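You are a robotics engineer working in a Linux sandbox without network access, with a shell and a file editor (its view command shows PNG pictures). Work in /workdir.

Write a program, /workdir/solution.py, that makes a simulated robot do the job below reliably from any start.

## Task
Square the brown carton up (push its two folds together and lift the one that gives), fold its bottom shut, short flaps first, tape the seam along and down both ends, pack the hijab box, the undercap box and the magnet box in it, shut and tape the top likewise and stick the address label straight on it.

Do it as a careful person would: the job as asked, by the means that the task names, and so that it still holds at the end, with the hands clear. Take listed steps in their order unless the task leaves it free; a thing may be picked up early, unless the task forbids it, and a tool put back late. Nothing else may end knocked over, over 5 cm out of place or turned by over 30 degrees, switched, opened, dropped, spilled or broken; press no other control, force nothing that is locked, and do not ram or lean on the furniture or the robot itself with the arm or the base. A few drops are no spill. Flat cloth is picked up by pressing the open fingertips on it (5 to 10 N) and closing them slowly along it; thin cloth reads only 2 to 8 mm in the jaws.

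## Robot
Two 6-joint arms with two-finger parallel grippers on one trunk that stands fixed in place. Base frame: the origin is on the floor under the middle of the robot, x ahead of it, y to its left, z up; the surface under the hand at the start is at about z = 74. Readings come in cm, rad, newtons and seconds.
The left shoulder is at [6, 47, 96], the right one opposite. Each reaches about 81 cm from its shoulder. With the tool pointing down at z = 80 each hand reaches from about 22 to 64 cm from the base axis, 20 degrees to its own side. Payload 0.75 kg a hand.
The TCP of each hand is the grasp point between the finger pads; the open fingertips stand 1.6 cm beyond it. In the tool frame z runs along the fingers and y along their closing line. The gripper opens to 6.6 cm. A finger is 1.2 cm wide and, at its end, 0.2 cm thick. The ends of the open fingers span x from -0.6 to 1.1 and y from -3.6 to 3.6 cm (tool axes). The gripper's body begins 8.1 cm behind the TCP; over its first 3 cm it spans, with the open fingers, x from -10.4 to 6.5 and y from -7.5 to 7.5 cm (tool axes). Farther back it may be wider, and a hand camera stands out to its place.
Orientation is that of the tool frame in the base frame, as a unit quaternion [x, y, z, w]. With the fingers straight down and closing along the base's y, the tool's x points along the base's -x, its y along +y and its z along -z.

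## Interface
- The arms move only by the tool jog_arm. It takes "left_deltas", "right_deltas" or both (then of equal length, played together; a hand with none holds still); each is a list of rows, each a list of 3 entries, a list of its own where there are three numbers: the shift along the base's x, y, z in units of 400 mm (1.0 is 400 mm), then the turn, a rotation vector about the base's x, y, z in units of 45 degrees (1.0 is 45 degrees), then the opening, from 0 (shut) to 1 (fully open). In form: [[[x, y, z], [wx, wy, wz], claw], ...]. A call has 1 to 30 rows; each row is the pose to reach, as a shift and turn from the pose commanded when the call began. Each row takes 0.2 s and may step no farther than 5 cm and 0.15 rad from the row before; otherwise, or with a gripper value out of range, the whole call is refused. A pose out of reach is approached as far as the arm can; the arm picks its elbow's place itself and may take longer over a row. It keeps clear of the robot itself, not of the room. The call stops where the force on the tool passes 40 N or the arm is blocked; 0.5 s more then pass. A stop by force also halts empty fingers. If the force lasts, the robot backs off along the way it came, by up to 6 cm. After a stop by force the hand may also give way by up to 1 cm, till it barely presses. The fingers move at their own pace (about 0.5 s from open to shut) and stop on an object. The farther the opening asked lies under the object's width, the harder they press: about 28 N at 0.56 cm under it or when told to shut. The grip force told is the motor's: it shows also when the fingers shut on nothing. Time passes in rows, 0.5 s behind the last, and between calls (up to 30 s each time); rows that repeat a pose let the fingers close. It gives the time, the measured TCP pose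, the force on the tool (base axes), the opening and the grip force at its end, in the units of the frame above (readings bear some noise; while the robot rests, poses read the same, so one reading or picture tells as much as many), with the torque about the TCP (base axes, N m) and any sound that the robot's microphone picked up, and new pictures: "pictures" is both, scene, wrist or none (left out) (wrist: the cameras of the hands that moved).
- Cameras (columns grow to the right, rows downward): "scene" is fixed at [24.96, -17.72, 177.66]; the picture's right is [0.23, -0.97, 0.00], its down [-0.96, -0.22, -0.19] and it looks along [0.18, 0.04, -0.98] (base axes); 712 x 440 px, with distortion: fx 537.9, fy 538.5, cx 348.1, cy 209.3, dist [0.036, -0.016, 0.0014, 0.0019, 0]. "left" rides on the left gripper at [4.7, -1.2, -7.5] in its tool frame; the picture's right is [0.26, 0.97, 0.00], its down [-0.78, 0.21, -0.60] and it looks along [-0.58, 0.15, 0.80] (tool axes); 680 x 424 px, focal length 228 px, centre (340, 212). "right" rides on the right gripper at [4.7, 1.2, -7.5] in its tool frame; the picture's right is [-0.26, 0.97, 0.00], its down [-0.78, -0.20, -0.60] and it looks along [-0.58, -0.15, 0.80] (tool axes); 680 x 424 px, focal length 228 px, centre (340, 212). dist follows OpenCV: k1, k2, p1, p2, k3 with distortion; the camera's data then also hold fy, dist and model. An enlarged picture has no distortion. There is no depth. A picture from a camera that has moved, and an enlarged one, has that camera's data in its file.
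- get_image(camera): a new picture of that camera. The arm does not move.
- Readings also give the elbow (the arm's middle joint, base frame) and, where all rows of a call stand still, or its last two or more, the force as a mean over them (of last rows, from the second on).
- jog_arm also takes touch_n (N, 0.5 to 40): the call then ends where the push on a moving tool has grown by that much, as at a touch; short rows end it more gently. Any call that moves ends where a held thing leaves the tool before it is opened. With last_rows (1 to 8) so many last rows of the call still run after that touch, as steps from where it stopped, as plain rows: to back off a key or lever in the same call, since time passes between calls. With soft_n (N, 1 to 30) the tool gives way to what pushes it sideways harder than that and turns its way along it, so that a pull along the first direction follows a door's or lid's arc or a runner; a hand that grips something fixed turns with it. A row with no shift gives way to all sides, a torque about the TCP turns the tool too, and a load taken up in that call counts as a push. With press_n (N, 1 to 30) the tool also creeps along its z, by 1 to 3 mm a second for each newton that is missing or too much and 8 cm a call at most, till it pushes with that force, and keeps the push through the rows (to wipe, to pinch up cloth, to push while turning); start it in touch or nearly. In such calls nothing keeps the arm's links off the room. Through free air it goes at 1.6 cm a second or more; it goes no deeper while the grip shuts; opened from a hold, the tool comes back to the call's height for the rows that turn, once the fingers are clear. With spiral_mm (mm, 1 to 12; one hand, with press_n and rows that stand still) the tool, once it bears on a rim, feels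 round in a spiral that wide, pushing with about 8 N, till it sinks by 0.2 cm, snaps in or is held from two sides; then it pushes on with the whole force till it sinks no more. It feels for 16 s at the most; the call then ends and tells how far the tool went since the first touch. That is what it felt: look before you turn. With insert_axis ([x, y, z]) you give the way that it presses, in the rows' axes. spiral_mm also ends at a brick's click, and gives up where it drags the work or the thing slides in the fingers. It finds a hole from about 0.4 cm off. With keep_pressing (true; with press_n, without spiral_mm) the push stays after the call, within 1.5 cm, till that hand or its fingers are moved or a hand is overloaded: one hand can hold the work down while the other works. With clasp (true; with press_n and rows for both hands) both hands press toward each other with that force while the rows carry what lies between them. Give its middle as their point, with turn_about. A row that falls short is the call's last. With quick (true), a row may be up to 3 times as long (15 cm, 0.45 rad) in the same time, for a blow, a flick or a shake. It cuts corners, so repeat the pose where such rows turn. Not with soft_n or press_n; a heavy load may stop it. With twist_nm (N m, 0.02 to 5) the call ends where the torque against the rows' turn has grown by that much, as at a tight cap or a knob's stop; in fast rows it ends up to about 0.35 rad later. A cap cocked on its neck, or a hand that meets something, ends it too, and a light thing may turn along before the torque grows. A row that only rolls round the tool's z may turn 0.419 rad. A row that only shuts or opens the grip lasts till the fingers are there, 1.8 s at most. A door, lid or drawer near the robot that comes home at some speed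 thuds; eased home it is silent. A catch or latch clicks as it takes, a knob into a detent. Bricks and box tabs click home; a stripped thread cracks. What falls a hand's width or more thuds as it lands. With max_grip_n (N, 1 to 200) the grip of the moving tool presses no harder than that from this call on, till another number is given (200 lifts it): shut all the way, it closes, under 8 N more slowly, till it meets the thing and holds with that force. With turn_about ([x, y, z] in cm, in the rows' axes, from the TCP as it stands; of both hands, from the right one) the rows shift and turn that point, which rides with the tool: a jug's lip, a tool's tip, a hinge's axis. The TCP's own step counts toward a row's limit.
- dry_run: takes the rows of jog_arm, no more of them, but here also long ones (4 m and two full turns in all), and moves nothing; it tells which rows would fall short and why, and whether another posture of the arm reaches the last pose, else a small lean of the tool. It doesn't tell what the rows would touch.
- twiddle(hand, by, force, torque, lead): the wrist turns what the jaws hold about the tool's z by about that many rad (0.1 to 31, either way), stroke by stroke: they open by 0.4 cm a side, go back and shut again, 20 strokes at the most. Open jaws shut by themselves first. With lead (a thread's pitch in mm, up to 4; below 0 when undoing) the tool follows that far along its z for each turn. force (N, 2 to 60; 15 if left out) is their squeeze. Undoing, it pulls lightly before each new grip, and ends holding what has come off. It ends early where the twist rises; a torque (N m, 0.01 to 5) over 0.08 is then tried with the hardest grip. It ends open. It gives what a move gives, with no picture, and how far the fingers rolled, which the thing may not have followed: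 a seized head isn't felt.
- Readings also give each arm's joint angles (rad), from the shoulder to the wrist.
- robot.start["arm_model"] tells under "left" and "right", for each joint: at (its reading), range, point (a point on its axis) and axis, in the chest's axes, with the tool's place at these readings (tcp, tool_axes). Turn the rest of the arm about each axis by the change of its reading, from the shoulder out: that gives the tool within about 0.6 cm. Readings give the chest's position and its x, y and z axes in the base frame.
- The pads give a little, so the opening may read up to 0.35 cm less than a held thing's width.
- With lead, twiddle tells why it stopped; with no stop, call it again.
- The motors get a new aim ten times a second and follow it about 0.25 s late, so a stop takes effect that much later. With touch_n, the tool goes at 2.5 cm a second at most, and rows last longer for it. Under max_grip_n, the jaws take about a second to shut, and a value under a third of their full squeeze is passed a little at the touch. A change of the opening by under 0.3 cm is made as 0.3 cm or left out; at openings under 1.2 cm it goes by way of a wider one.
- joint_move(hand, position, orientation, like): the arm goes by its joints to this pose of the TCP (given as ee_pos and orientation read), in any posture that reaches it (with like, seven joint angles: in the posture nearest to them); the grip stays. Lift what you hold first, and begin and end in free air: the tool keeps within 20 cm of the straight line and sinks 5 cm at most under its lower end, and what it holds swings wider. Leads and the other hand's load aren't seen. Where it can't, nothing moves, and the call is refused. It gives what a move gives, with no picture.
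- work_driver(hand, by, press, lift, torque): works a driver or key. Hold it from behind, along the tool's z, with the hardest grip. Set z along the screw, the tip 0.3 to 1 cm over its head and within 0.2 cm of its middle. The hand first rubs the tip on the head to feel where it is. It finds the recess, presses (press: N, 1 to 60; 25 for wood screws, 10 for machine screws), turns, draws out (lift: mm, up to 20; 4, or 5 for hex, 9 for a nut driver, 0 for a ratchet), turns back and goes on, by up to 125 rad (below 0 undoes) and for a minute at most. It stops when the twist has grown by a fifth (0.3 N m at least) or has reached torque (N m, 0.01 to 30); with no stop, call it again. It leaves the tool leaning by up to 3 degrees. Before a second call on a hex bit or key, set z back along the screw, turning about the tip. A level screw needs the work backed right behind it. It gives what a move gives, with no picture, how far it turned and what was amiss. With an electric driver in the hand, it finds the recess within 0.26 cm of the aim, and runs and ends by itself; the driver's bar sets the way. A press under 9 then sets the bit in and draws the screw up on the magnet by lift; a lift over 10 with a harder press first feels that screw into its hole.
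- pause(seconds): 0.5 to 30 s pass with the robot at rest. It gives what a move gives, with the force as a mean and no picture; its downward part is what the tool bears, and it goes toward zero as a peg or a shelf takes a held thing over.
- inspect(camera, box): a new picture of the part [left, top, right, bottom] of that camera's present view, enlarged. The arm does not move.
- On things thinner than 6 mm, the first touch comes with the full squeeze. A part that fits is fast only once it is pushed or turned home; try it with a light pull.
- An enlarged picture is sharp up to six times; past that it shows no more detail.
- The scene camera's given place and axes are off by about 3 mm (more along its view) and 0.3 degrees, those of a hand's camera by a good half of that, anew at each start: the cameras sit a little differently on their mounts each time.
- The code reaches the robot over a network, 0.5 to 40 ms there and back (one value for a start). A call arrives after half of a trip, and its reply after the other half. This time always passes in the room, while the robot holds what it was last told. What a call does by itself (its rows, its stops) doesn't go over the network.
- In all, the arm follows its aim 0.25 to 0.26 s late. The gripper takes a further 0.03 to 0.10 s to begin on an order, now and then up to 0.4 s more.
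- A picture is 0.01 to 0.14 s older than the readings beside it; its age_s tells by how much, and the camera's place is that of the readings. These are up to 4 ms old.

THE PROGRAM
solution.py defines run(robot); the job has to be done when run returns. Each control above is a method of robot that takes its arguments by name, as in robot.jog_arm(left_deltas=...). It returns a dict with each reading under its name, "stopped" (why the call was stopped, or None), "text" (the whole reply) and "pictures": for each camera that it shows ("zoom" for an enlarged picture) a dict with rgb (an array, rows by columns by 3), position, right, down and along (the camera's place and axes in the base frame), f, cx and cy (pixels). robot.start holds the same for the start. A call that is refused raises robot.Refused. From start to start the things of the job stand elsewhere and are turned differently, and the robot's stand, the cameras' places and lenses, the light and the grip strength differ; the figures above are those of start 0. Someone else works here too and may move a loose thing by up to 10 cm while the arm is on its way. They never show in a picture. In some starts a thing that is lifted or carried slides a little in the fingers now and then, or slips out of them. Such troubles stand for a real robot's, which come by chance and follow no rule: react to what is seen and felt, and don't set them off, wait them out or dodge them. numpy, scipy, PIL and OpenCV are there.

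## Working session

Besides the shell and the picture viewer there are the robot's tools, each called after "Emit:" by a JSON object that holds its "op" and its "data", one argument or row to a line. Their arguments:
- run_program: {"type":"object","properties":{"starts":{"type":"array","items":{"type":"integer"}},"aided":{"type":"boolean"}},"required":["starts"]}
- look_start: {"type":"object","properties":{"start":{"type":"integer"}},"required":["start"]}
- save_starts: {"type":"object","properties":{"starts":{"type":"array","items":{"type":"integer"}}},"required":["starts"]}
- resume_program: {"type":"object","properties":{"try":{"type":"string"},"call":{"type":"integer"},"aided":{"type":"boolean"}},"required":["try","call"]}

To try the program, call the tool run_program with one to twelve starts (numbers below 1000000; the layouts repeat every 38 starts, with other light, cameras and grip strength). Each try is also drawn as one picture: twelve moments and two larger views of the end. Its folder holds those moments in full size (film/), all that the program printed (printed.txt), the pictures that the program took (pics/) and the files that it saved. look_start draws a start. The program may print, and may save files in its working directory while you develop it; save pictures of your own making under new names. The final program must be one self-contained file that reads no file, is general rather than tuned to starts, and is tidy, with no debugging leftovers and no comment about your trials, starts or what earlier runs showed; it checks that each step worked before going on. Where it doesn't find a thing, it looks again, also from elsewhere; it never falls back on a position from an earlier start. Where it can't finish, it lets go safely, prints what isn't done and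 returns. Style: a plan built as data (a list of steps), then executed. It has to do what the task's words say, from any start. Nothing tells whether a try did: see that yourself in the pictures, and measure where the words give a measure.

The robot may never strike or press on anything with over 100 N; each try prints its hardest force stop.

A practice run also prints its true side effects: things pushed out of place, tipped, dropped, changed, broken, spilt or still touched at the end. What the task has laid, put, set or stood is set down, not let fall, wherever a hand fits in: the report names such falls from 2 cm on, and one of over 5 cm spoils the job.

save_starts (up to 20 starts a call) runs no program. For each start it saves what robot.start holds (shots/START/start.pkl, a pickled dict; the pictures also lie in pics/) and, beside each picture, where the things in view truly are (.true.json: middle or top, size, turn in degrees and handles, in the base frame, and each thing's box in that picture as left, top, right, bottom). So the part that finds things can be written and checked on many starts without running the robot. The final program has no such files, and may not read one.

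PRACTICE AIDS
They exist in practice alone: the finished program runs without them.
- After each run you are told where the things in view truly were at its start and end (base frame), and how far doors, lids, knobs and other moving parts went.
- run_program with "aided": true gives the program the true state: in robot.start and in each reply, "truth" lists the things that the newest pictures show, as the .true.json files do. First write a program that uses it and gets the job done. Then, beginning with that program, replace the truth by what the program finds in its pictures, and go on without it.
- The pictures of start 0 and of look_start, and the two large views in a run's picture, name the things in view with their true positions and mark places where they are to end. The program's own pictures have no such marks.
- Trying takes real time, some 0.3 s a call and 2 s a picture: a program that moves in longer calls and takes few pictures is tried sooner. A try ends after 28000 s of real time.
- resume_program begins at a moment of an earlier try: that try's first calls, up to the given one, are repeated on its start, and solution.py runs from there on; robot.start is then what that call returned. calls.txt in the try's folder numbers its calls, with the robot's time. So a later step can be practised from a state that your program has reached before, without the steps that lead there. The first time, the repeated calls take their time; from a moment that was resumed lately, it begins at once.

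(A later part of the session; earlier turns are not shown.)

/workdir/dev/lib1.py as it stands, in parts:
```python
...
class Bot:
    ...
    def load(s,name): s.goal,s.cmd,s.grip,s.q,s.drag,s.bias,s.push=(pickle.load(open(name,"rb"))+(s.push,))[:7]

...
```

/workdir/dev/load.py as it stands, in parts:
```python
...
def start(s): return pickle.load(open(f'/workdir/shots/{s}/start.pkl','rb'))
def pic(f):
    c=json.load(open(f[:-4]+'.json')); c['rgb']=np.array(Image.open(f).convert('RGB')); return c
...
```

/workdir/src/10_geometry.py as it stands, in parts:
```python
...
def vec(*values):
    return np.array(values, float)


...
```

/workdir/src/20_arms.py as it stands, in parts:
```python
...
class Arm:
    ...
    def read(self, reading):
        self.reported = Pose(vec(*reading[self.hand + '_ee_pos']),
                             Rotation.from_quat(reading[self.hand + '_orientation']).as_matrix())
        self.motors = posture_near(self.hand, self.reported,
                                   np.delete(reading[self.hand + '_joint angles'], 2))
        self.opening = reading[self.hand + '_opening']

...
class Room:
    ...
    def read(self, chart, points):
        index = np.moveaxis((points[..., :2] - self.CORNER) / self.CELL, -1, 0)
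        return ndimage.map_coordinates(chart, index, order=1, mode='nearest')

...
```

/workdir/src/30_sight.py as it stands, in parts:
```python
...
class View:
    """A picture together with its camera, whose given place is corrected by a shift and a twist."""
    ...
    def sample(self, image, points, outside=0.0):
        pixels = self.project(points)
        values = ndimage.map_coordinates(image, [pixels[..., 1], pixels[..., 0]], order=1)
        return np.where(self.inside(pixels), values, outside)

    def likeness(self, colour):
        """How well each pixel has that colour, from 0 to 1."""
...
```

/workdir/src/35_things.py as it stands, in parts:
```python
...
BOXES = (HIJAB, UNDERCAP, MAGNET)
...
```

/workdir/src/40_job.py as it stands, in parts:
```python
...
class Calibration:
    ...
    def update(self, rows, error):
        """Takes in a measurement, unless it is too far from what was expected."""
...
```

```bash
cd /workdir; cat src/10_geometry.py src/90_plan.py; cat dev/full.py; cat dev/t73.py
```

```text
"""Makes up a carton, packs three boxes in it, tapes it shut and labels it.

The job is the list PLAN at the end of this file. Lengths are in cm, forces in newtons, and
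angles in degrees except for joint angles. Everything is in the robot's base frame.
"""
import copy
import itertools
import math
import re
from collections import namedtuple
from functools import partial

import cv2
import numpy as np
from scipy import ndimage, optimize, spatial
from scipy.spatial.transform import Rotation

# --------------------------------------------------------------------------------------------
# Geometry
# --------------------------------------------------------------------------------------------

X, Y, Z = np.eye(3)
ZERO = np.zeros(3)
TABLE = 74.0


class Trouble(Exception):
    """A step did not go as planned."""


def vec(*values):
    return np.array(values, float)


def norm(v):
    return float(np.linalg.norm(v))


def unit(v):
    return np.asarray(v, float) / norm(v)


def sin_cos(degrees):
    return math.sin(math.radians(degrees)), math.cos(math.radians(degrees))


def heading(degrees):
    sin, cos = sin_cos(degrees)
    return vec(cos, sin, 0)


def bearing(v):
    return math.degrees(math.atan2(v[1], v[0]))


def wrap(angle, period=360):
    return (angle + period / 2) % period - period / 2


def matrix(rotation_vector):
    return Rotation.from_rotvec(rotation_vector).as_matrix()


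def rotvec(R):
    return Rotation.from_matrix(R).as_rotvec()


def turn(axis, degrees):
    return matrix(unit(axis) * math.radians(degrees))


def lean(direction, tilt, roll=0):
    """Tool axes with the fingers tilted from straight down toward a level direction.

    Without roll the fingers close across that direction and the camera hangs below them.
    """
    sin, cos = sin_cos(tilt)
    z, y = sin * direction - cos * Z, np.cross(Z, direction)
    return np.column_stack([np.cross(y, z), y, z]) @ turn(Z, roll)


class Place(namedtuple('Place', 'x y yaw')):
    """Where a thing stands on the table. Its length lies along u, and n points across it."""

    @property
    def u(self):
        return heading(self.yaw)

    @property
    def n(self):
        return heading(self.yaw + 90)

    @property
    def axes(self):
        return np.column_stack([self.u, self.n, Z])

    def at(self, along=0.0, across=0.0, up=0.0):
        return vec(self.x, self.y, TABLE) + self.axes @ (along, across, up)

    def world(self, points):
        return self.at() + np.asarray(points) @ self.axes.T

    def local(self, points):
        return (np.asarray(points) - self.at()) @ self.axes

    def shifted(self, along=0.0, across=0.0):
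        return Place(*self.at(along, across)[:2], self.yaw)

    def both_ways(self):
        return [self, self._replace(yaw=wrap(self.yaw + 180))]

    def toward(self, other, share):
        return Place(*(a + (b - a) * share for a, b in zip(self, other)))

    def near(self, other, distance, angle, period=180):
        return (norm(self.at() - other.at()) <= distance
                and abs(wrap(self.yaw - other.yaw, period)) <= angle)


# --------------------------------------------------------------------------------------------
# The plan
# --------------------------------------------------------------------------------------------

Step = namedtuple('Step', 'what action tries', defaults=(4,))

PLAN = [
    Step('find the things', survey, 2),
    Step('move the boxes out of the way', make_room, 6),
    Step('square the carton up', square_up),
    Step('stand the carton bottom up', stand_bottom_up),
    Step('fold the short bottom flaps', fold_short_flaps),
    Step('fold the long bottom flaps', fold_long_flaps),
    Step('tape the bottom', tape_seam),
    Step('see that the tape gun is back', tidy_gun_away, 2),
    Step('see that the boxes are out of the way', keep_room),
    Step('turn the carton over', turn_over),
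    Step('spread the long top flaps', spread_long_flaps),
    *(Step(f'pack the {box.name}', partial(pack, box=box)) for box in BOXES),
    Step('fold the short top flaps', fold_short_flaps),
    Step('fold the long top flaps', fold_long_flaps),
    Step('tape the top', tape_seam),
    Step('see that the tape gun is back', tidy_gun_away, 2),
    Step('stick the label on', label_carton),
    Step('see that the label is straight', check_label, 2),
]


def back_off(job):
    """Takes the low hands off whatever they touch: back along the fingers, and then up."""
    low = {arm: arm.pose._replace(push=ZERO) for arm in job.body.arms if arm.place()[2] < TABLE + 27}
    if low:
        for up, speed in ((1.5, 1.5), (13.5, 2.5)):
            job.body.move([{arm: within_reach(arm.hand, moved(pose, up * Z - 3 * pose.R[:, 2]), 6)
                            for arm, pose in low.items()}], speed=speed, may_stop=True)


def put_things_down(job):
    """Puts the tape gun or a box that a hand still holds back where it was taken from."""
    if job.gun_hold and holds_gun(job):
        put_gun_back(job)
    job.right.empty()
    job.gun_hold = None
    if job.held not in (None, 'label'):
        if holds_box(job, job.held[0]):
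            set_box_down(job, *job.held)
        else:
            let_go(job)
    if job.held is None:
        job.left.empty()


def attempt(job, action):
    """Runs an action. Gives what went wrong, or None."""
    try:
        action(job)
    except (Trouble, job.robot.Refused) as trouble:
        return str(trouble)
    return None


def carry_out(job, step):
    for _ in range(step.tries):
        trouble = attempt(job, step.action)
        if trouble is None:
            return True
        print(f'Trying to {step.what}: {trouble}.')
        for remedy in (back_off, put_things_down):
            attempt(job, remedy)
    return False


def run(robot):
    job, undone = Job(robot), list(PLAN)
    while undone and carry_out(job, undone[0]):
        undone.pop(0)
    attempt(job, Job.stand_clear)
    print('Not done: ' + '; '.join(step.what for step in undone) + '.' if undone else 'All done.')
def run(robot):
    job=Job(Proxy(robot)); trace_roller(job,False); go_on(job)
exec(open('/workdir/dev/t71.py').read().split("if __name__")[0])
fs=fit_solids; last=[0]
def fit_solids(*a):
    r=fs(*a); last[0]=r[1]; return r
import collections
rows=collections.defaultdict(list)
for s,f in pics:
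    h=seen_gun_hold(toolview(s,f),A.pose); d=desc(h)
    rows[f.split('/')[3]].append(f"{f.split('/')[-1][:3]}:"+(f"{d[0][0]},{d[0][1]},{d[1]:.0f}" if d else 'None')+f"/{last[0]*1000:.0f}")
for k,v in rows.items(): print(k,' '.join(v[:9]))
```

```bash
cd /workdir; cat src/60_tape.py | sed -n 1,140p; cat dev/t71.py; ls runs 2>/dev/null | tail -3; ls
```

```text
# --------------------------------------------------------------------------------------------
# Taping
# --------------------------------------------------------------------------------------------

# The right hand's pose in the gun's axes as it takes the handle. Friction alone does not keep the
# heavy head up, so the gun is let tip between the fingers until its handle rests against the hand.
GUN_GRASP = Pose(vec(-3.4, -1.8, 2.3), lean(X, 7, 180))
GUN_HOLD = Pose(vec(-3.95, -1.8, 1.75), lean(X, 49, 180))
GUN_TOE = vec(16, 0, 0)
LOOSE_GRIP, FULL_GRIP = 10, 200
GUN_WEIGHT = 4.5
GUN_EXTENT = np.array([(along, across, up) for up in (0, 2 * GUN_MIDDLE) for along, across in
                       ((-15.5, -1.8), (-9, -1.8), (0, 5), (8, 5.5), (16, 0), (16, -6.5), (8, -6.5))])
ROLLER_RADIUS = 1.2
TAPE_WIDTH, TAIL = 4.8, 5.0

# The degrees by which the handle has twisted for each cm that it has forced the fingers apart.
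PRYING = 35


def taping_place(job):
    return Place(max(37.0, job.room.edge + 7), -15.5, -47)


def tipping_path(place, slid=ZERO):
    """The right hand's way from the lying gun's handle up, with the gun's head left on the table.

    The gun is turned a little about the handle if the wrist needs that.
    """
    def path(twist):
        handle, axes = place.world(GUN_GRASP.p + slid), turn(Z, twist) @ place.axes
        spoke = GUN_GRASP.p + slid - GUN_TOE
        return [Pose(handle + axes @ (turn(Y, angle) @ spoke - spoke),
                     axes @ turn(Y, -min(13, angle / 2)) @ GUN_GRASP.R) for angle in range(0, 43, 7)]

    return max(map(path, (0, 3.5, -3.5, 7, -7)), key=lambda poses: min(0.0, best_posture('right', poses)[1]))


def holds_gun(job):
    return 1.5 < job.right.opening < 4.0


def note_gun_hold(job, hold):
    job.gun_hold = hold
    roller, centre, extent = ((points - hold.p) @ hold.R for points in
                              (GUN_ROLLER, vec(2, 0, GUN_MIDDLE), GUN_EXTENT))
    job.right.carry(roller, GUN_WEIGHT, centre, extent)


def seen_gun_hold(view, pose):
    """The TCP's pose in the axes of the gun, which may have slid and swung between the fingers, or None."""
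    handle = np.vstack([slab((-10, -1.8), (-2.85, -0.75), GUN_MIDDLE + up) for up in (-1.3, 1.3)])

    def hold(numbers):
        along, up, swing = numbers
        return Pose(GUN_HOLD.p + (along, 0, up), turn(Y, 10 * swing) @ GUN_HOLD.R)

    def solids(numbers):
        p, R = hold(numbers)[:2]
        return [pose.p + (corners - p) @ R @ pose.R.T for corners in (handle, lying_gun()[1])]

    guesses = np.array(list(itertools.product(range(-4, 3), (-1, 0, 1), np.arange(-1.5, 4.6, 0.75))))
    numbers, score = fit_solids(view, DEEP_RED, solids, guesses)
    return hold(numbers) if score > 0.008 else None


def gun_sits_well(job, slide=1.3, swing=9):
    """Looks how the gun sits between the fingers. Tells whether it can be worked with like that."""
    hold = seen_gun_hold(job.wrist_view(job.right), job.right.pose) or job.gun_hold
    log('   gun hold', hold is not job.gun_hold, rnd(hold.p - GUN_HOLD.p), rnd(np.degrees(rotvec(hold.R @ GUN_HOLD.R.T))[1]), job.right.opening)
    note_gun_hold(job, hold)
    return (holds_gun(job) and norm(hold.p - GUN_HOLD.p) < slide
            and norm(rotvec(hold.R @ GUN_HOLD.R.T)) < math.radians(swing))


def take_gun(job):
    body, arm = job.body, job.right
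    for _ in range(5):
        find_gun(job)
        path = tipping_path(job.gun)
        body.reach(arm, moved(path[0], 14 * Z)._replace(grip=0.9), *path)
        body.shift(arm, -7 * Z)
        body.settle(arm)
        seen = fit_gun(job.wrist_view(arm), job.gun, 2, 6)
        if seen and seen.near(job.gun, 1.5, 5, 360):
            body.go(arm, path[0], speed=1.5)
            body.settle(arm)
            body.go(arm, Pose(grip=0), hold=14, max_grip_n=LOOSE_GRIP)
            note_gun_hold(job, GUN_HOLD)
            job.gun_home = job.gun_home or job.gun
            body.go(arm, *path, speed=1, hold=3, may_stop=True)
            body.go(arm, Pose(), hold=3, max_grip_n=FULL_GRIP)
            if gun_sits_well(job):
                body.shift(arm, 9 * Z - 6 * X, speed=2)
                return
            if not holds_gun(job):
                leave_gun(job)
            elif job.gun.near(job.gun_home, 3, 15, 360):
                lay_gun_down(job, job.gun)
            else:
                body.shift(arm, 5 * Z, speed=1.5)
                put_gun_back(job)
        else:
            body.shift(arm, 10 * Z)
    raise Trouble('the tape gun does not come up')


def lay_gun_down(job, place):
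    """Sets the gun's head on the table, lets it swing flat between the fingers and lets go."""
    body, arm = job.body, job.right
    path = tipping_path(place, job.gun_hold.p - GUN_HOLD.p)[::-1]
    body.go(arm, *path[:3], speed=1, may_stop=True)
    body.go(arm, *path[3:], speed=1, may_stop=True, max_grip_n=LOOSE_GRIP)
    job.gun = place
    leave_gun(job)


def leave_gun(job):
    body, arm = job.body, job.right
    arm.empty()
    job.gun_hold = None
    body.go(arm, arm.pose, Pose(grip=0.9), hold=2, max_grip_n=FULL_GRIP)
    body.go(arm, moved(arm.goal, -8 * arm.goal.R[:, 2]), moved(arm.goal, 20 * Z))


def put_gun_back(job):
    """Lays the gun down where it was taken from."""
    body, arm, path = job.body, job.right, tipping_path(job.gun_home)[::-1]
    body.reach(arm, moved(path[0], 9 * Z - 6 * X), *path)
    gun_sits_well(job)
    body.go(arm, moved(path[0], 2 * Z), speed=2)
    body.settle(arm)
    lay_gun_down(job, job.gun_home)


def tidy_gun_away(job):
    """Sees to it that the gun lies where it was taken from."""
    for _ in range(3):
        find_gun(job)
        if job.gun.near(job.gun_home, 3, 15, 360):
exec(open('/workdir/dev/load.py').read())
pics=pickle.load(open('/workdir/dev/gunpics.pkl','rb'))
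_st={}
def toolview(s,f):
    if s not in _st:
        st=start(s); c=st['pictures']['right']
        p=vec(*st['right_ee_pos']); R=Rotation.from_quat(st['right_orientation']).as_matrix()
        _st[s]={'position':(vec(*c['position'])-p)@R, **{k:vec(*c[k])@R for k in ('right','down','along')}}
    c=pic(f); c.update(_st[s]); return View(c)
class A: pose=Pose(ZERO,np.eye(3))
class J:
    def __init__(s,v): s.v=v
    def wrist_view(s,arm): return s.v
def show(v,hold,faces,im,col):
    eye=hold.p+hold.R@v.eye
    p,_=outline(faces,eye,1500)
    for u,w in v.project((p-hold.p)@hold.R):
        if 0<=u<im.shape[1]-2 and 0<=w<im.shape[0]-2: im[int(w):int(w)+2,int(u):int(u)+2]=col
def desc(h): return None if h is None else (np.round(h.p-GUN_HOLD.p,1)[[0,2]].tolist(), round(float(np.degrees(rotvec(h.R@GUN_HOLD.R.T))[1]),1))
if __name__=='__main__':
    ims=[]
    for s,f in [(6,'146_start6/pics/281'),(9,'146_start9/pics/305'),(0,'146_start0/pics/292'),(2,'146_start2/pics/309')]:
        v=toolview(s,'/workdir/runs/'+f+'_right.png')
        h=Job.seen_hold(J(v),A,GUN_HOLD,lying_gun(),DEEP_RED,4.5,45)
        h2=Job.seen_hold(J(v),A,GUN_HOLD,lying_gun(),DEEP_RED,1,6)
        print(s,desc(h),desc(h2),v.focal,v.eye)
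        im=v.rgb.copy(); like=v.likeness(DEEP_RED); im=(im*(0.4+0.6*like[...,None])).astype(np.uint8)
        show(v,GUN_HOLD,lying_gun(),im,(0,255,255))
        if h: show(v,h,lying_gun(),im,(0,255,0))
        ims.append(im)
    sheet(ims,2)
148_start5
149_start5
150_start5
build.py
dev
gl
lg
pics
runs
shots
sm
solution.py
src
src_bak1
src_bak2
src_bak3
src_bak4
src_bak5
src_bak6
src_bak7
src_bak8
start0
v
```

```bash
cd /workdir; cat src/70_parking.py; ls runs | tr '\n' ' ' | cut -c1-3000; ls runs/146_start0; cat dev/load.py; cat build.py; ls dev | tr '\n' ' '
```

```text
# --------------------------------------------------------------------------------------------
# Making room: the boxes wait where they are out of the way and can be taken to be packed
# --------------------------------------------------------------------------------------------

# How far the fingers are tilted along the box, and how far along it they hold it.
Grasp = namedtuple('Grasp', 'tilt along')
SPREAD = 34


def take(count, things):
    return list(itertools.islice(things, count))


def on_box(box, grasp, place=Place(0, 0, 0)):
    return Pose(place.at(grasp.along, 0, box.size[2] - 0.6), lean(place.u, grasp.tilt), 1)


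def packing_grasp(box):
    """The grasp that keeps the hand's camera inside the wall when the box lies across the carton."""
    return Grasp(22, min(3.0, box.size[0] / 2 - 3.2))


def descent_points(pose):
    return np.vstack([outer_points(moved(pose, up * Z)) for up in (0, 5)])


def can_reach(job, pose, without, spare=0.4):
    """Whether the left hand can come down to a pose."""
    if slack('left', pose) < 3.5:
        return False
    points = descent_points(pose)
    return (job.room.clearance(points, without) > spare and points[:, 2].min() > TABLE + 0.2
            and best_posture('left', [moved(pose, 6 * Z), pose])[1] > -0.03)


def possible_grasps(job, box, place, without):
    """The grasps that take a box from a place, each with the way round that it goes with."""
    far = box.size[0] / 2 - 2.2
    for spare, tilt, along, way in itertools.product((1.0, 0.4), (0, 15, -15, 28, -28, 40), (0, -far, far),
                                                     place.both_ways()):
        if can_reach(job, on_box(box, Grasp(tilt, along), way), without, spare):
            yield Grasp(tilt, along), way


def footprint(box):
    length, width, _ = box.size
    return grid((-length / 2, length / 2), (-width / 2, width / 2), 1, 1.4).reshape(-1, 3)


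def drag_plan(job, box):
    """The shut fingers' pose on a box and a shift that brings it to where it can be grasped, or None."""
    start = job.boxes[box]
    home = bearing(SHOULDER['left'] - start.at())
    for choice, length, turned in itertools.product((6, 1), (4, 7, 10, 13), (0, 30, -30, 60, -60, 90, -90, 130, -130)):
        shift = length * heading(home + turned)
        end = Place(*(start.at() + shift)[:2], start.yaw)
        swept = np.vstack([start.toward(end, share).world(footprint(box)) for share in (0.3, 0.6, 1)])
        if (job.room.clearance(swept, [box.name]) < 0.6 or job.room.elbow_room(swept).min() < 0.5
                or len(take(choice, possible_grasps(job, box, end, [box.name]))) < choice):
            continue
        for tilt, roll, swing in itertools.product((20, 35, 48), (0, 90, -90), (0, 20, -20)):
            pose = tip_at(start.at(up=box.size[2]), lean(-heading(home + swing), tilt, roll), 0)
            if all(can_reach(job, moved(pose, share * shift), [box.name]) for share in (0, 0.5, 1)):
                return pose, shift
    return None


def open_carton(place):
    return Block(place, 2 * END, 2 * (SIDE + FLAP * sin_cos(SPREAD)[0]), UPRIGHT + FLAP)


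def needed_points(job):
    """The low points that the carton and the hands take up until the boxes are packed."""
    points = [standing_points(job, job.standing)]
    if job.rim != UPRIGHT:
        points.append(flipping_points(job, job.flipping))
    if job.rim is None:
        slide = [job.carton.toward(job.squaring, share) for share in np.linspace(0, 1, 6)]
        points += [squaring_points(job, job.squaring)] + [flat_points(place) for place in slide]
    points = np.vstack(points)
    return points[points[:, 2] < TABLE + 4.8]


class Spots:
    """The places where a box could wait if it were the only one: its own first, then the roomiest.

    margin is the room to keep where a touch would do no harm: to the carton and the other boxes.
    """

    def __init__(self, job, box, margin):
        room, needed, self.margin = job.room, spatial.cKDTree(needed_points(job)[:, :2]), margin
        hold = on_box(box, packing_grasp(box))
        self.body, self.hand = Place(0, 0, 0).world(footprint(box)), descent_points(hold)
        self.places = np.array(job.boxes[box].both_ways() + list(itertools.product(
            np.arange(26.5, 58), np.arange(6, 42), range(0, 360, 15))))
        self.spare = np.full(len(self.places), 1.0)
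        self._need(4.0, [hold.p - WRIST_TO_TCP * hold.R[:, 2]],
                   lambda wrists: ARM_LENGTH - np.linalg.norm(wrists - SHOULDER['left'], axis=-1))
        self._need(0.5, self.body, room.elbow_room)
        self._need(0.7, self.body, partial(room.distances, without=MOVABLE))
        self._need(0.4 + 0.6 * margin, self.body, lambda points: needed.query(points[..., :2])[0])
        self._need(margin, self.hand, partial(block_distance, open_carton(job.standing)))
        self._need(0.5, self.hand, partial(room.distances, without=MOVABLE))
        own = (self.places[:, :2] == job.boxes[box][:2]).all(axis=1)
        away = np.linalg.norm(self.places[:, :2] - job.standing[:2], axis=1)
        self.places = self.places[np.argsort(-(9 * own + self.spare + away / 100))]

    def _world(self, points):
        (x, y, z), (middle_x, middle_y, yaw) = np.transpose(points), self.places.T[..., None]
        sin, cos = np.sin(np.radians(yaw)), np.cos(np.radians(yaw))
        return np.stack(np.broadcast_arrays(middle_x + x * cos - y * sin, middle_y + x * sin + y * cos, z),
                        axis=-1)

    def _need(self, least, points, distance):
        spare = np.minimum(self.spare, distance(self._world(points)).min(axis=1) - least)
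        self.places, self.spare = self.places[spare > 0], spare[spare > 0]

    def clear_of(self, beside, under_hand):
        """Those that keep the box clear of some blocks, and the hand that takes it of others."""
        good = np.ones(len(self.places), bool)
        for blocks, points, least in ((beside, self.body, 0.7 + self.margin / 2), (under_hand, self.hand, 0.7)):
            for block in blocks:
                good &= block_distance(block, self._world(points)).min(axis=1) > least
        return [Place(*place) for place in self.places[good]]


def parking_plan(job, spots, settled):
    """Moves that bring all boxes to spots where none blocks the hand's way to another, or None.

    settled holds the pose from which each box that already has its spot will be taken.
    """
    for box in [box for box in spots if box not in settled]:
        start, tried, order = job.boxes[box], [], BOXES.index(box)
        grasps = take(6, possible_grasps(job, box, start, [box.name]))
        hands = np.vstack([descent_points(settled[other]) for other in BOXES[:order] if other in settled]
                          + [ZERO])
        for goal in spots[box].clear_of(
                [job.room.blocks[other.name] for other in job.boxes if other != box],
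                [job.room.blocks[other.name] for other in BOXES[order:] if other in settled]):
            stays, hold = goal.near(start, 0.01, 0.01), on_box(box, packing_grasp(box), goal)
            if len(tried) == 16 or not (stays or grasps):
                break
            if (any(goal.near(place, 2.5, 25) for place in tried)
                    or block_distance(Block(goal, *box.size), hands).min() < 0.7
                    or best_posture('left', [moved(hold, 6 * Z), hold])[1] < 0.05):
                continue
            moves = ((box, grasp, way, end) for grasp, way in grasps for end in goal.both_ways()
                     if can_reach(job, on_box(box, grasp, end), [box.name]))
            moves = [] if stays else take(1, moves)
            if stays or moves:
                tried.append(goal)
                note_box(job, box, goal)
                rest = parking_plan(job, spots, {**settled, box: hold})
                note_box(job, box, start)
                if rest is not None:
                    return moves + rest
    return [] if len(settled) == len(spots) else None
003_start15 004_start33 005_start4 006_start10 007_start10 008_start10 009_start10 010_start20 011_start22 012_start22 013_start22 014_start22 015_start22 016_start22 017_start22 018_start22 019_start22 020_start22 021_start22 022_start22 023_start22 024_start22 025_start22 026_start22 027_start22 028_start22 029_start22 030_start22 031_start22 032_start22 033_start22 034_start22 035_start22 036_start22 037_start22 038_start22 039_start22 040_start22 041_start22 042_start22 043_start22 044_start22 045_start22 046_start22 047_start22 048_start22 049_start22 050_start22 051_start22 052_start22 053_start22 054_start22 055_start22 056_start22 057_start22 058_start22 059_start22 060_start22 061_start22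 062_start22 063_start22 064_start22 065_start22 066_start22 067_start12 067_start15 067_start26 067_start32 067_start6 067_start8 068_start15 068_start32 069_start12 069_start15 069_start32 070_start1 070_start10 070_start12 070_start29 070_start36 071_start22 072_start22 073_start22 074_start22 075_start22 076_start22 077_start22 078_start22 079_start22 080_start22 081_start22 082_start22 083_start22 084_start22 085_start22 086_start22 087_start22 088_start22 089_start22 090_start22 091_start22 092_start22 093_start22 094_start22 095_start22 096_start22 097_start22 098_start22 099_start22 100_start22 101_start22 102_start22 103_start1 103_start2 103_start3 103_start4 104_start4 105_start4 106_start4 107_start2 108_start2 109_start2 110_start2 111_start2 112_start2 113_start2 114_start2 115_start3 116_start1 116_start2 116_start3 116_start4 117_start3 118_start3 119_start3 120_start4 121_start4 122_start1 122_start2 122_start3 122_start4 123_start1 124_start1 125_start1 126_start0 127_start0 128_start1 129_start1 130_start3 130_start5 130_start6 130_start7 131_start3 131_start5 131_start6 131_start7 132_start3 133_start3 134_start7 135_start1 136_start7 137_start7 138_start7 139_start3 139_start5 139_start7 139_start8 140_start5 141_start5 142_start3 143_start7 144_start7 145_start7 146_start0 146_start2 146_start4 146_start5 146_start6 146_start9 147_start5 148_start5 149_start5 150_start5 
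calls.txt
film
film.png
log.txt
pics
printed.txt
solution.py
state_s0.pkl
state_s1.pkl
state_s10.pkl
state_s11.pkl
state_s12.pkl
state_s13.pkl
state_s14.pkl
state_s15.pkl
state_s16.pkl
state_s17.pkl
state_s18.pkl
state_s19.pkl
state_s2.pkl
state_s3.pkl
state_s4.pkl
state_s5.pkl
state_s6.pkl
state_s7.pkl
state_s8.pkl
state_s9.pkl
views
import glob,pickle,json,sys
import numpy as np
np.set_printoptions(precision=2, suppress=True, linewidth=160)
for _f in sorted(glob.glob('/workdir/src/[0-9]*.py')): exec(compile(open(_f).read(),_f,'exec'))
from PIL import Image
sys.path.insert(0,'/workdir/dev')
from layouts import get,things
def start(s): return pickle.load(open(f'/workdir/shots/{s}/start.pkl','rb'))
def pic(f):
    c=json.load(open(f[:-4]+'.json')); c['rgb']=np.array(Image.open(f).convert('RGB')); return c
def draw(im,view,faces,place,col=(0,255,255),k=1):
    p,_=outline(faces,place.local(view.eye),300)
    for u,v in view.project(place.world(p))*k:
        if 0<=u<im.shape[1]-1 and 0<=v<im.shape[0]-1: im[int(v+.5),int(u+.5)]=col
def sheet(ims,cols,size=None,f='/workdir/v/a.png'):
    size=size or ims[0].shape[1::-1]; ims=[cv2.resize(i if i.ndim==3 else np.dstack([i]*3),size,interpolation=cv2.INTER_AREA) for i in ims]
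    ims+=[0*ims[0]]*(-len(ims)%cols); Image.fromarray(np.vstack([np.hstack(ims[i:i+cols]) for i in range(0,len(ims),cols)])).save(f)
def log(*a): print(*a)
def tucked():
    o={}
    for d in sorted(glob.glob('/workdir/runs/06[79]*')+glob.glob('/workdir/runs/070*')):
        o[int(d.split('start')[1])]=sorted(glob.glob(d+'/pics/*scene.png'))[1]
    return o
def ortho(v,pts): return np.dstack([v.sample(v.rgb[...,k].astype(np.float32),pts) for k in range(3)]).astype(np.uint8)[::-1,::-1]
#!/usr/bin/env python3
"""build.py final | dev FILE"""
import sys,glob
src='\n\n'.join(open(f).read().rstrip('\n')+'\n' for f in sorted(glob.glob('/workdir/src/[0-9]*.py')))
if sys.argv[1]=='dev':
    src+='\n\n'+open('/workdir/dev/harness.py').read()+'\n\n'+open(sys.argv[2]).read()
open('/workdir/solution.py','w').write(src); compile(src,'solution.py','exec'); print(len(src.split('\n')),'lines')
__pycache__ crop.py ed.py fr.py fr2.py full.py gunpics.pkl guns.json harness.py kin.py layouts.py lib0.py lib1.py load.py mont.py r1.py r2.py r3.py r4.py r5.py r6.py r7.py r8.py st.py t1.py t10.py t11.py t12.py t13.py t14.py t15.py t16.py t17.py t18.py t19.py t2.py t20.py t21.py t22.py t23.py t24.py t25.py t26.py t27.py t28.py t29.py t3.py t30.py t31.py t32.py t4.py t40.py t41.py t42.py t43.py t44.py t45.py t5.py t50.py t51.py t52.py t53.py t54.py t55.py t56.py t57.py t58.py t6.py t60.py t61.py t62.py t63.py t64.py t65.py t66.py t67.py t68.py t69.py t7.py t70.py t71.py t72.py t73.py t74.py t75.py t76.py t77.py t78.py t8.py views.py vis0.py which.txt x_flap.py x_gun.py x_open.py x_pack.py x_tape.py x_work.py 
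```

```bash
cd /workdir; cat dev/harness.py; grep -n -B2 -A2 "packed\|slid" runs/146_start0/log.txt | head -60; ls runs/146_start0/pics | grep left.png | tr '\n' ' '; cat runs/146_start0/pics/537_left.json; ls runs/146_start0/views | head
```

```text
import pickle,time,json,sys,traceback,os,glob
np.set_printoptions(precision=2, suppress=True, linewidth=160)
LOGF=None
def log(*a):
    global LOGF
    LOGF=LOGF or open('log.txt','w'); print(*a,file=LOGF,flush=True)
class Proxy:
    def __init__(s,robot,calls=0): s._r=robot; s.start=robot.start; s.Refused=robot.Refused; s.calls=calls; s.truth={}; s.time=robot.start.get('time',0); s._note(robot.start)
    def _note(s,r):
        if r.get('truth'):
            s.newest=r['truth']
            for t in r['truth']: s.truth[t['name']]=dict(t,call=s.calls)
        s.time=r.get('time',s.time)
    def __getattr__(s,name):
        f=getattr(s._r,name)
        def call(**k):
            s.calls+=1; r=f(**k); s._note(r)
            x=' | '.join(l for l in r['text'].split('\n') if l and not l.startswith(('time','left_','right_','chest','left joints allow','right joints allow','stop')))
            if k.get('max_grip_n') and 'right_deltas' in k: log('   grip',r['right_gripper_force'],r['right_opening'])
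            if name in('jog_arm','joint_move','pause') and (r.get('stopped') or x): log(f'   !! call {s.calls}',r.get('stopped') or '',x[:200])
            return r
        return call
def pack_state(o):
    return o
def save_job(job,tag):
    r=job.robot; job.robot=job.body.robot=None; wm=job.body.__dict__.pop('move',None)
    mod=sys.modules.get(Job.__module__)
    try:
        import io
        class P(pickle.Pickler):
            def persistent_id(s,o):
                if isinstance(o,type) and globals().get(o.__name__) is o and o.__module__==Job.__module__: return o.__name__
                if callable(o) and getattr(o,'__name__',None) and globals().get(o.__name__) is o and getattr(o,'__module__',None)==Job.__module__: return o.__name__
        with open(f'state_{tag}.pkl','wb') as f: P(f).dump((r.calls,job))
    finally:
        job.robot=job.body.robot=r
        if wm: job.body.move=wm
    log(f'== saved {tag} call {r.calls} t={r.time:.0f}')
def load_job(robot,run,tag):
    class U(pickle.Unpickler):
        def persistent_load(s,n): return globals()[n]
    d=sorted(glob.glob(f'/workdir/runs/{run}*'))[0]
    calls,job=U(open(f'{d}/state_{tag}.pkl','rb')).load()
    job.robot=job.body.robot=Proxy(robot,calls); return job
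def tr(job,name):
    return job.robot.truth.get(name)

def truth_carton(job):
    o={t['name'][13:] or 'front wall':t for t in job.robot.newest if t['name'].startswith('brown') and 'centre' in t}
    ang={''.join(w[0] for w in k.split()):round(t['now']) for k,t in o.items() if 'now' in t}
    P=None; f=o.get('front wall')
    if f and f['centre'][2]<75: P=Place(*f['centre'][:2],f['yaw'])
    elif f and job.carton:
        yaw=job.carton.yaw+wrap(f['yaw']-job.carton.yaw,180); c=vec(*f['centre']); n=heading(yaw+90)
        P=Place(*(c+n*7.55*np.sign((job.carton.at()-c)@n))[:2],yaw)
    return P,ang,f and (f['centre'][2],f['tilt'])
def spy(name,show):
    f=globals()[name]
    def g(*a,**k):
        t=time.time(); r=f(*a,**k); log('  ',name,show(r,*a),f'{time.time()-t:.1f}s'); return r
    g.__name__=name; globals()[name]=g
JOB=[None]
def rnd(x): return None if x is None else np.round(np.array(x,float),1).tolist()
def keep(kind,view,**k):
    job=JOB[0]; os.makedirs('views',exist_ok=True)
    pickle.dump(dict(kind=kind,rgb=view.rgb,eye=view.eye,axes=view.axes,focal=view.focal,centre=view.centre,lens=view.lens,balance=view.balance,truth=job.robot.newest,**k),open(f'views/{job.robot.calls:04d}_{kind}.pkl','wb'))
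def spies(job):
    JOB[0]=job
    def tc(): P,a,z=truth_carton(job); return f'TRUE {rnd(P)} {a} {z}'
    def flat(r,view,*a): return f'{rnd(r)} TRUE {rnd(truth_carton(job)[0])}'
    def lying(r,view,guess,reach,angles): keep('lying',view,guess=tuple(guess),reach=reach,angles=list(angles),true=rnd(truth_carton(job)[0])); return f'{r and (rnd(r[0]),r[1])} {tc()}'
    def standing(r,view,rim,guess,flaps,reach): keep('standing',view,rim=rim,guess=tuple(guess),flaps=tuple(flaps),reach=reach,true=rnd(truth_carton(job)[0])); return f'{r and (rnd(r[0]),tuple(r[1]))} {tc()}'
    spy('fit_flat_carton',flat); spy('fit_lying_carton',lying); spy('fit_standing_carton',standing)
def steps(job,*fs):
    for f in fs:
        name=getattr(f,'__name__',None) or f.func.__name__
        log('>>',name,f'call {job.robot.calls} t={job.robot.time:.0f}')
        try: f(job)
        except Exception as e:
            log(traceback.format_exc()[-700:]); print('FAILED',name,repr(e)); save_job(job,'fail'); return False
        save_job(job,f'{job.robot.calls}')
    return True
def watch(job,fn):
    m=job.body.move
    def move(*a,**k):
        r=m(*a,**k); fn(); return r
    job.body.move=move
def wrist_zoom(job,arm,point,px=60):
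    v=job.wrist_view(arm); c=v.project(point); b=np.r_[c-(px*1.6,px),c+(px*1.6,px)]; b=np.clip(b,0,np.r_[v.size,v.size])
    job.robot.inspect(camera=arm.hand,box=b.round().astype(int).tolist())
class Done(Exception): pass

def walls(job):
    return {''.join(w[0] for w in (t['name'][13:] or 'f w').split()):(rnd(t['centre']),round(t.get('yaw',0)),round(t.get('tilt',0)),round(t.get('now',0))) for t in job.robot.newest if t['name'].startswith('brown') and 'centre' in t and ('wall' in t['name'] or t['name']=='brown carton')}
def chop(job,fn,n=3):
    m=job.body.move
    def move(w,**k):
        r=True
        for i in range(0,len(w),n):
            r=m(w[i:i+n],**k); fn()
            if not r: break
        return r
    job.body.move=move
def nosweep(job):
    s=job.body._sweep
    def sweep_(*a):
        m=job.body.__dict__.pop('move',None); s(*a)
        if m: job.body.move=m
    job.body._sweep=sweep_
def roller_true(job,place,top):
    t=next((t for t in job.robot.newest if t['name']=='red tape gun'),None)
    if not t or not t.get('handles'): return None
    c=vec(*t['centre']); d=unit(c-vec(*t['handles'][0])); n=place.n; w=unit(-n+d*(d@n)); a=turn(w,-10.9)@d; l=np.cross(w,a)
    return rnd(place.local(c+14.2*a-5*l)-top*Z),round(math.degrees(math.asin(a@place.u))),round(math.degrees(math.asin(a@n)))
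def trace_roller(job,pics=True):
    g=Roller.go
    def go(s,tilt,point,push=ZERO):
        r=g(s,tilt,point,push); t=''
        if pics:
            job.robot.get_image(camera='scene'); P,ang,_=truth_carton(job); P=P or s.place
            t=f"TRUE {roller_true(job,P,s.top)}"
        log('   go',job.robot.calls,rnd(point),tilt,round(norm(push),1),'at',rnd(s.at()),'lead',rnd(s.lead),'pt',rnd(s.arm.point-(GUN_ROLLER-GUN_HOLD.p)@GUN_HOLD.R),'F',rnd(s.force()),'pry',round(s.twist),t,job.body.heard)
        return r
    Roller.go=go
    si=Roller.sight
    def sight(s): p=s.at(); si(s); log('   sight was',rnd(p),'now',rnd(s.at()),'TRUE',roller_true(s.job,truth_carton(s.job)[0] or s.place,s.top))
    Roller.sight=sight
def eye_at(job,arm,eye,target,px=None):
    best=max((best_posture(arm.hand,[p])[1],i,p) for i,top in enumerate((Z,X,-X,Y,-Y,-Z+0.01*X)) for p in [camera_pose(arm.hand,eye,target,top)._replace(grip=1)] if job.room.clearance(outer_points(p))>1.5 and outer_points(p)[:,2].min()>TABLE+1.5)
    log('eye',best[:2]); job.body.reach(arm,best[2]); job.body.go(arm,Pose())
    if px: wrist_zoom(job,arm,target,px)
    else: job.wrist_view(arm)
def show_tape(job):
    top=job.rim+.2; P=job.carton
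    job.stand_clear(); job.zoom(P.at(0,0,top),10)
    for arm,s in((job.left,-1),(job.right,1)):
        if not len(arm.extent): eye_at(job,arm,P.at(s*24,0,top+8),P.at(s*11.3,0,top-2),90)
    job.stand_clear()

def truth_box(job,box):
    t=next((t for t in job.robot.newest if t['name']==box.name),None)
    return t and (rnd(t['centre']),t['yaw'],t.get('tilt'))
def instrument():
    global attempt, carry_out
    att,co=attempt,carry_out
    def attempt(job,action):
        def logged(job):
            try: action(job)
            except Exception as e:
                log(f'XX call {job.robot.calls}',repr(e),' < '.join(f'{f.name}:{f.lineno}' for f in traceback.extract_tb(e.__traceback__)[:0:-1][:5])); raise
        return att(job,logged)
    def carry_out(job,step):
        i=[k for k,s in enumerate(PLAN) if s is step][0]; save_job(job,f's{i}'); log('>>',i,step.what,f'call {job.robot.calls} t={job.robot.time:.0f}',time.strftime('%H:%M:%S'))
        if i>=STOP[0]: raise Done
        return co(job,step)
    spy('look_closely',lambda r,job,box,place:f'{box.name} {rnd(r)} exp {rnd(place)} TRUE {truth_box(job,box)}')
    spy('hold_now',lambda r,job,box,hold:f'slid {rnd(r.p-hold.p)} {rnd(np.degrees(rotvec(r.R@hold.R.T)))} open {job.left.opening}')
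    def gun_true(r,job,*a):
        t=next((t for t in job.robot.newest if t['name']=='red tape gun'),None)
        if not t or not t.get('handles'): return f'{r} no truth'
        p=job.right.pose; pl=GUN_HOLD; c,h=(pl.R@((vec(*q)-p.p)@p.R)+pl.p for q in (t['centre'],t['handles'][0])); d=c-h
        return f'{r} TRUE droop {round(math.degrees(math.atan2(d[2],d[0])))} centre {rnd(c)} handle {rnd(h)}'
    spy('gun_sits_well',gun_true)
STOP=[99]
def go_on(job,first=0,stop=99):
    STOP[0]=stop; spies(job); instrument(); undone=PLAN[first:]
    try:
        while undone and carry_out(job,undone[0]): undone.pop(0)
    except Done: return
    attempt(job,Job.stand_clear); print('UNDONE',undone[0].what) if undone else print('ALL DONE'); log('END',[s.what for s in undone][:1],job.robot.time,time.strftime('%H:%M:%S'))
def gun_in_hand(job,pic=False):
    job.robot.get_image(camera='scene'); t=next((t for t in job.robot.newest if t['name']=='red tape gun'),None)
    if pic or not t: job.robot.get_image(camera='right'); t=t or next((t for t in job.robot.newest if t['name']=='red tape gun'),None)
    p=job.right.pose
    if not t or not t.get('handles'): log('   gun not seen',job.right.opening); return
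    c=(vec(*t['centre'])-p.p)@p.R; h=(vec(*t['handles'][0])-p.p)@p.R; d=c-h
    log('   gun',job.robot.calls,'centre',rnd(c),'handle',rnd(h),'droop',round(math.degrees(math.atan2(d[2],abs(d[0])))),'open',job.right.opening,'tilt',t['tilt'])
5->> 1 move the boxes out of the way call 60 t=91 09:33:54
6-   look_closely hijab box [48.3, -4.1, 2.9] exp [48.4, -4.0, -0.5] TRUE ([48.5, -4.2, 75.9], 1.0, 0) 1.1s
7:   hold_now slid [-0.1, 0.0, 0.3] [0.0, -0.6, 0.0] open 5.44 1.3s
8-   look_closely magnet box [33.8, 18.5, 47.3] exp [33.8, 18.9, 43.8] TRUE ([33.9, 18.7, 75.3], 44.0, 0) 0.7s
9:   hold_now slid [-0.2, -0.0, -0.0] [0.0, -1.0, 0.0] open 4.37 0.7s
10-   look_closely undercap box [34.2, 5.8, 153.9] exp [34.1, 6.3, 148.0] TRUE ([34.2, 6.2, 75.7], -29.0, 0) 0.7s
11:   hold_now slid [-0.1, 0.0, 0.1] [0.0, -0.0, 0.0] open 4.85 0.8s
12-== saved s2 call 117 t=182
13->> 2 square the carton up call 117 t=182 09:35:06
--
51-   gun hold True [-2.1, 0.0, 1.5] -23.2 2.18
52-   gun_sits_well False TRUE droop 1 centre [0.5, -0.3, 2.7] handle [-8.9, -1.8, 2.5] 1.7s
53:XX call 257 Trouble('the tape gun has slid in the fingers') run_tape:2080 < tape_seam:2155
54-   gun hold True [0.2, 0.0, 0.4] 0.2 2.18
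55-   gun_sits_well True TRUE droop 0 centre [0.5, 0.1, 2.9] handle [-8.9, -1.4, 2.8] 1.7s
--
64-   gun hold True [-2.1, 0.0, 1.5] -22.9 2.18
65-   gun_sits_well False TRUE droop 1 centre [0.5, -0.3, 2.7] handle [-9.0, -1.8, 2.5] 1.7s
66:XX call 294 Trouble('the tape gun has slid in the fingers') run_tape:2080 < tape_seam:2155
67-   gun hold True [0.2, 0.0, 0.3] 0.8 2.18
68-   gun_sits_well True TRUE droop 0 centre [0.5, 0.1, 3.0] handle [-8.8, -1.5, 2.9] 1.9s
--
172-   look_closely hijab box [43.4, 16.8, 108.1] exp [43.0, 17.4, 103.7] TRUE ([43.2, 16.9, 75.9], -75.0, 0) 0.9s
173-   confirm [0.2, -0.0, 0.0] 1 0.32 0.33
174:   hold_now slid [-2.2, 0.0, 1.2] [0.0, 1.8, -0.0] open 5.4 1.8s
175:   packed [-0.6, 1.8, 0.0] -1
176-== saved s12 call 505 t=1000
177->> 12 pack the undercap box call 505 t=1000 09:45:56
178-   fit_standing_carton ([37.3, -5.8, -46.4], (-42, 0, -42, 0, 0)) TRUE [37.4, -5.6, -48.0] {'btf': -42, 'rtf': 0, 'bw': 92} (79.2, 90) 4.5s
179-   look_closely undercap box [32.1, 22.0, 15.1] exp [32.2, 22.2, 16.7] TRUE ([32.4, 21.9, 75.7], -168.0, 0) 1.0s
180:   hold_now slid [-0.1, 0.0, 0.1] [0.0, -4.1, 0.0] open 4.85 0.8s
181-   look_closely magnet box [50.8, 22.3, -90.2] exp [50.8, 22.3, -90.2] TRUE ([50.7, 22.0, 75.3], -93.0, 0) 0.8s
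182:   hold_now slid [-0.1, -0.0, -0.1] [0.0, -1.7, 0.0] open 4.37 0.9s
183-   look_closely undercap box [42.7, 19.8, 120.7] exp [42.3, 20.3, 117.9] TRUE ([42.4, 20.0, 75.7], -62.0, 0) 1.2s
184-   confirm [0.8, -0.0, 0.0] -2 0.33 0.32
185:   hold_now slid [-0.2, -0.0, -0.1] [-0.0, -0.0, 0.0] open 4.85 2.1s
186:   packed [-0.2, 0.1, 0.0] -4
187-== saved s13 call 567 t=1104
188->> 13 pack the magnet box call 567 t=1104 09:47:08
--
190-   look_closely magnet box [30.3, 20.4, 74.1] exp [30.4, 21.2, 68.3] TRUE ([30.5, 20.9, 75.3], -109.0, 0) 1.1s
191-   confirm [0.2, -0.1, 0.0] 0 0.37 0.37
192:   hold_now slid [0.4, 0.0, 1.7] [-0.0, 27.8, -0.0] open 4.37 1.5s
193:   packed [-0.7, -0.2, 0.0] -11
194-== saved s14 call 591 t=1152
195->> 14 fold the short top flaps call 591 t=1152 09:47:42
000_left.png 082_left.png 090_left.png 101_left.png 109_left.png 120_left.png 129_left.png 426_left.png 511_left.png 528_left.png 537_left.png 553_left.png 560_left.png 570_left.png 577_left.png 591_left.png 600_left.png 614_left.png 623_left.png 905_left.png {"position": [37.54, -2.02, 101.52], "right": [0.8371, -0.461, 0.2944], "down": [-0.4297, -0.2212, 0.8755], "along": [-0.3385, -0.8594, -0.3833], "f": 228.2, "cx": 340.0, "cy": 212.0, "age_s": 0.109}0158_lying.pkl
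0168_lying.pkl
0169_lying.pkl
0185_standing.pkl
0186_standing.pkl
0197_standing.pkl
0198_standing.pkl
0216_standing.pkl
0217_standing.pkl
0234_standing.pkl
```

```bash
cd /workdir; cat > dev/t79.py <<'E'
exec(open('/workdir/dev/load.py').read())
import os
_st={}
def ltool(s,f):
    if s not in _st:
        st=start(s); c=st['pictures']['left']
        p=vec(*st['left_ee_pos']); R=Rotation.from_quat(st['left_orientation']).as_matrix()
        _st[s]={'position':(vec(*c['position'])-p)@R, **{k:vec(*c[k])@R for k in ('right','down','along')}}
    c=pic(f); c.update(_st[s]); return View(c)
if __name__=='__main__':
    out=[]
    for d in sorted(glob.glob('/workdir/runs/1[0-4][0-9]_*')+glob.glob('/workdir/runs/09*')):
        s=int(d.split('start')[1])
        for f in sorted(glob.glob(d+'/pics/*_left.png')):
            if f.endswith('000_left.png'): continue
            v=ltool(s,f); pts=np.array([(x,y,z) for x in (-1,0,1) for y in (-1.5,0,1.5) for z in (-0.6,)])
            for b in BOXES:
                sh=(v.sample(v.likeness(b.colour),pts)>0.5).mean()
                pts2=np.array([(0,y,1.0) for y in (-3.4,3.4)])
                if sh>0.6 and v.likeness(b.colour).mean()>0.06: out.append((s,f,b.name)); print(f[14:],b.name,round(v.likeness(b.colour).mean(),2),end='; ')
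    pickle.dump(out,open('/workdir/dev/boxpics.pkl','wb'))
E
python dev/t79.py
```

```text
099_start22/pics/419_left.png undercap box 0.18; 099_start22/pics/442_left.png magnet box 0.07; 103_start1/pics/079_left.png hijab box 0.11; 103_start1/pics/087_left.png hijab box 0.12; 103_start1/pics/125_left.png hijab box 0.14; 103_start1/pics/133_left.png hijab box 0.21; 103_start2/pics/084_left.png undercap box 0.07; 103_start2/pics/094_left.png undercap box 0.13; 103_start2/pics/105_left.png hijab box 0.17; 103_start2/pics/113_left.png hijab box 0.33; 103_start3/pics/078_left.png hijab box 0.11; 103_start3/pics/087_left.png hijab box 0.22; 103_start3/pics/130_left.png magnet box 0.07; 103_start3/pics/148_left.png undercap box 0.08; 103_start4/pics/088_left.png hijab box 0.24; 116_start1/pics/079_left.png hijab box 0.11; 116_start1/pics/087_left.png hijab box 0.12; 116_start1/pics/106_left.png undercap box 0.16; 116_start1/pics/541_left.png hijab box 0.33; 116_start1/pics/563_left.png undercap box 0.19; 116_start1/pics/578_left.png hijab box 0.06; 116_start1/pics/586_left.png magnet box 0.07; 116_start2/pics/084_left.png undercap box 0.07; 116_start2/pics/092_left.png undercap box 0.12; 116_start2/pics/102_left.png hijab box 0.16; 116_start2/pics/110_left.png hijab box 0.16; 116_start2/pics/494_left.png hijab box 0.25; 116_start2/pics/518_left.png undercap box 0.2; 116_start2/pics/541_left.png magnet box 0.07; 116_start3/pics/078_left.png hijab box 0.11; 116_start3/pics/087_left.png hijab box 0.22; 116_start3/pics/106_left.png magnet box 0.07; 116_start3/pics/124_left.png undercap box 0.09; 116_start4/pics/078_left.png hijab box 0.13; 116_start4/pics/088_left.png hijab box 0.23; 116_start4/pics/384_left.png hijab box 0.27; 116_start4/pics/406_left.png undercap box 0.18; 116_start4/pics/430_left.png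 magnet box 0.07; 122_start1/pics/078_left.png hijab box 0.1; 122_start1/pics/086_left.png hijab box 0.12; 122_start1/pics/105_left.png undercap box 0.16; 122_start2/pics/084_left.png undercap box 0.07; 122_start2/pics/094_left.png undercap box 0.13; 122_start2/pics/106_left.png hijab box 0.16; 122_start2/pics/114_left.png hijab box 0.23; 122_start2/pics/415_left.png hijab box 0.3; 122_start2/pics/439_left.png undercap box 0.19; 122_start2/pics/461_left.png magnet box 0.07; 122_start3/pics/105_left.png hijab box 0.11; 122_start3/pics/113_left.png hijab box 0.21; 122_start3/pics/131_left.png magnet box 0.06; 122_start3/pics/152_left.png undercap box 0.07; 122_start3/pics/452_left.png hijab box 0.21; 122_start3/pics/475_left.png undercap box 0.19; 122_start3/pics/497_left.png magnet box 0.08; 122_start4/pics/078_left.png hijab box 0.14; 122_start4/pics/086_left.png hijab box 0.19; 122_start4/pics/376_left.png hijab box 0.24; 122_start4/pics/398_left.png undercap box 0.17; 122_start4/pics/422_left.png magnet box 0.07; 130_start3/pics/079_left.png hijab box 0.11; 130_start3/pics/088_left.png hijab box 0.22; 130_start3/pics/126_left.png undercap box 0.09; 130_start5/pics/101_left.png hijab box 0.12; 130_start5/pics/109_left.png hijab box 0.18; 130_start6/pics/082_left.png hijab box 0.2; 130_start6/pics/117_left.png undercap box 0.14; 130_start7/pics/088_left.png hijab box 0.12; 130_start7/pics/107_left.png undercap box 0.14; 131_start3/pics/077_left.png hijab box 0.11; 131_start3/pics/086_left.png hijab box 0.22; 131_start3/pics/124_left.png undercap box 0.09; 131_start5/pics/088_left.png hijab box 0.13; 131_start5/pics/096_left.png hijab box 0.18; 131_start6/pics/095_left.png hijab box 0.22; 131_start6/pics/115_left.png magnet box 0.06; 131_start6/pics/136_left.png undercap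 box 0.09; 131_start6/pics/634_left.png hijab box 0.2; 131_start6/pics/659_left.png undercap box 0.18; 131_start6/pics/685_left.png magnet box 0.09; 131_start7/pics/078_left.png hijab box 0.11; 131_start7/pics/086_left.png hijab box 0.12; 131_start7/pics/097_left.png undercap box 0.06; 131_start7/pics/105_left.png undercap box 0.12; 139_start3/pics/090_left.png hijab box 0.11; 139_start3/pics/098_left.png hijab box 0.22; 139_start3/pics/117_left.png magnet box 0.06; 139_start3/pics/136_left.png undercap box 0.08; 139_start3/pics/429_left.png hijab box 0.21; 139_start3/pics/452_left.png undercap box 0.19; 139_start3/pics/474_left.png magnet box 0.08; 139_start5/pics/089_left.png hijab box 0.12; 139_start5/pics/097_left.png hijab box 0.19; 139_start7/pics/077_left.png hijab box 0.11; 139_start7/pics/085_left.png hijab box 0.12; 139_start7/pics/096_left.png undercap box 0.06; 139_start7/pics/104_left.png undercap box 0.12; 139_start7/pics/536_left.png hijab box 0.19; 139_start7/pics/560_left.png undercap box 0.18; 139_start7/pics/583_left.png magnet box 0.07; 139_start8/pics/080_left.png hijab box 0.1; 139_start8/pics/090_left.png hijab box 0.15; 139_start8/pics/109_left.png magnet box 0.07; 139_start8/pics/423_left.png hijab box 0.24; 139_start8/pics/447_left.png undercap box 0.2; 139_start8/pics/472_left.png magnet box 0.07; 146_start0/pics/090_left.png hijab box 0.1; 146_start0/pics/129_left.png undercap box 0.09; 146_start0/pics/560_left.png undercap box 0.09; 146_start0/pics/600_left.png undercap box 0.21; 146_start0/pics/623_left.png magnet box 0.06; 146_start2/pics/079_left.png undercap box 0.07; 146_start2/pics/087_left.png undercap box 0.13; 146_start2/pics/098_left.png hijab box 0.17; 146_start2/pics/106_left.png hijab box 0.21; 146_start2/pics/470_left.png hijab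 box 0.31; 146_start2/pics/494_left.png undercap box 0.2; 146_start2/pics/516_left.png magnet box 0.07; 146_start4/pics/088_left.png hijab box 0.14; 146_start4/pics/098_left.png hijab box 0.22; 146_start4/pics/444_left.png hijab box 0.24; 146_start4/pics/466_left.png undercap box 0.2; 146_start4/pics/490_left.png magnet box 0.07; 146_start5/pics/092_left.png hijab box 0.13; 146_start5/pics/100_left.png hijab box 0.17; 146_start6/pics/107_left.png magnet box 0.06; 146_start6/pics/128_left.png undercap box 0.09; 146_start9/pics/114_left.png undercap box 0.08; 146_start9/pics/135_left.png magnet box 0.06; 
```

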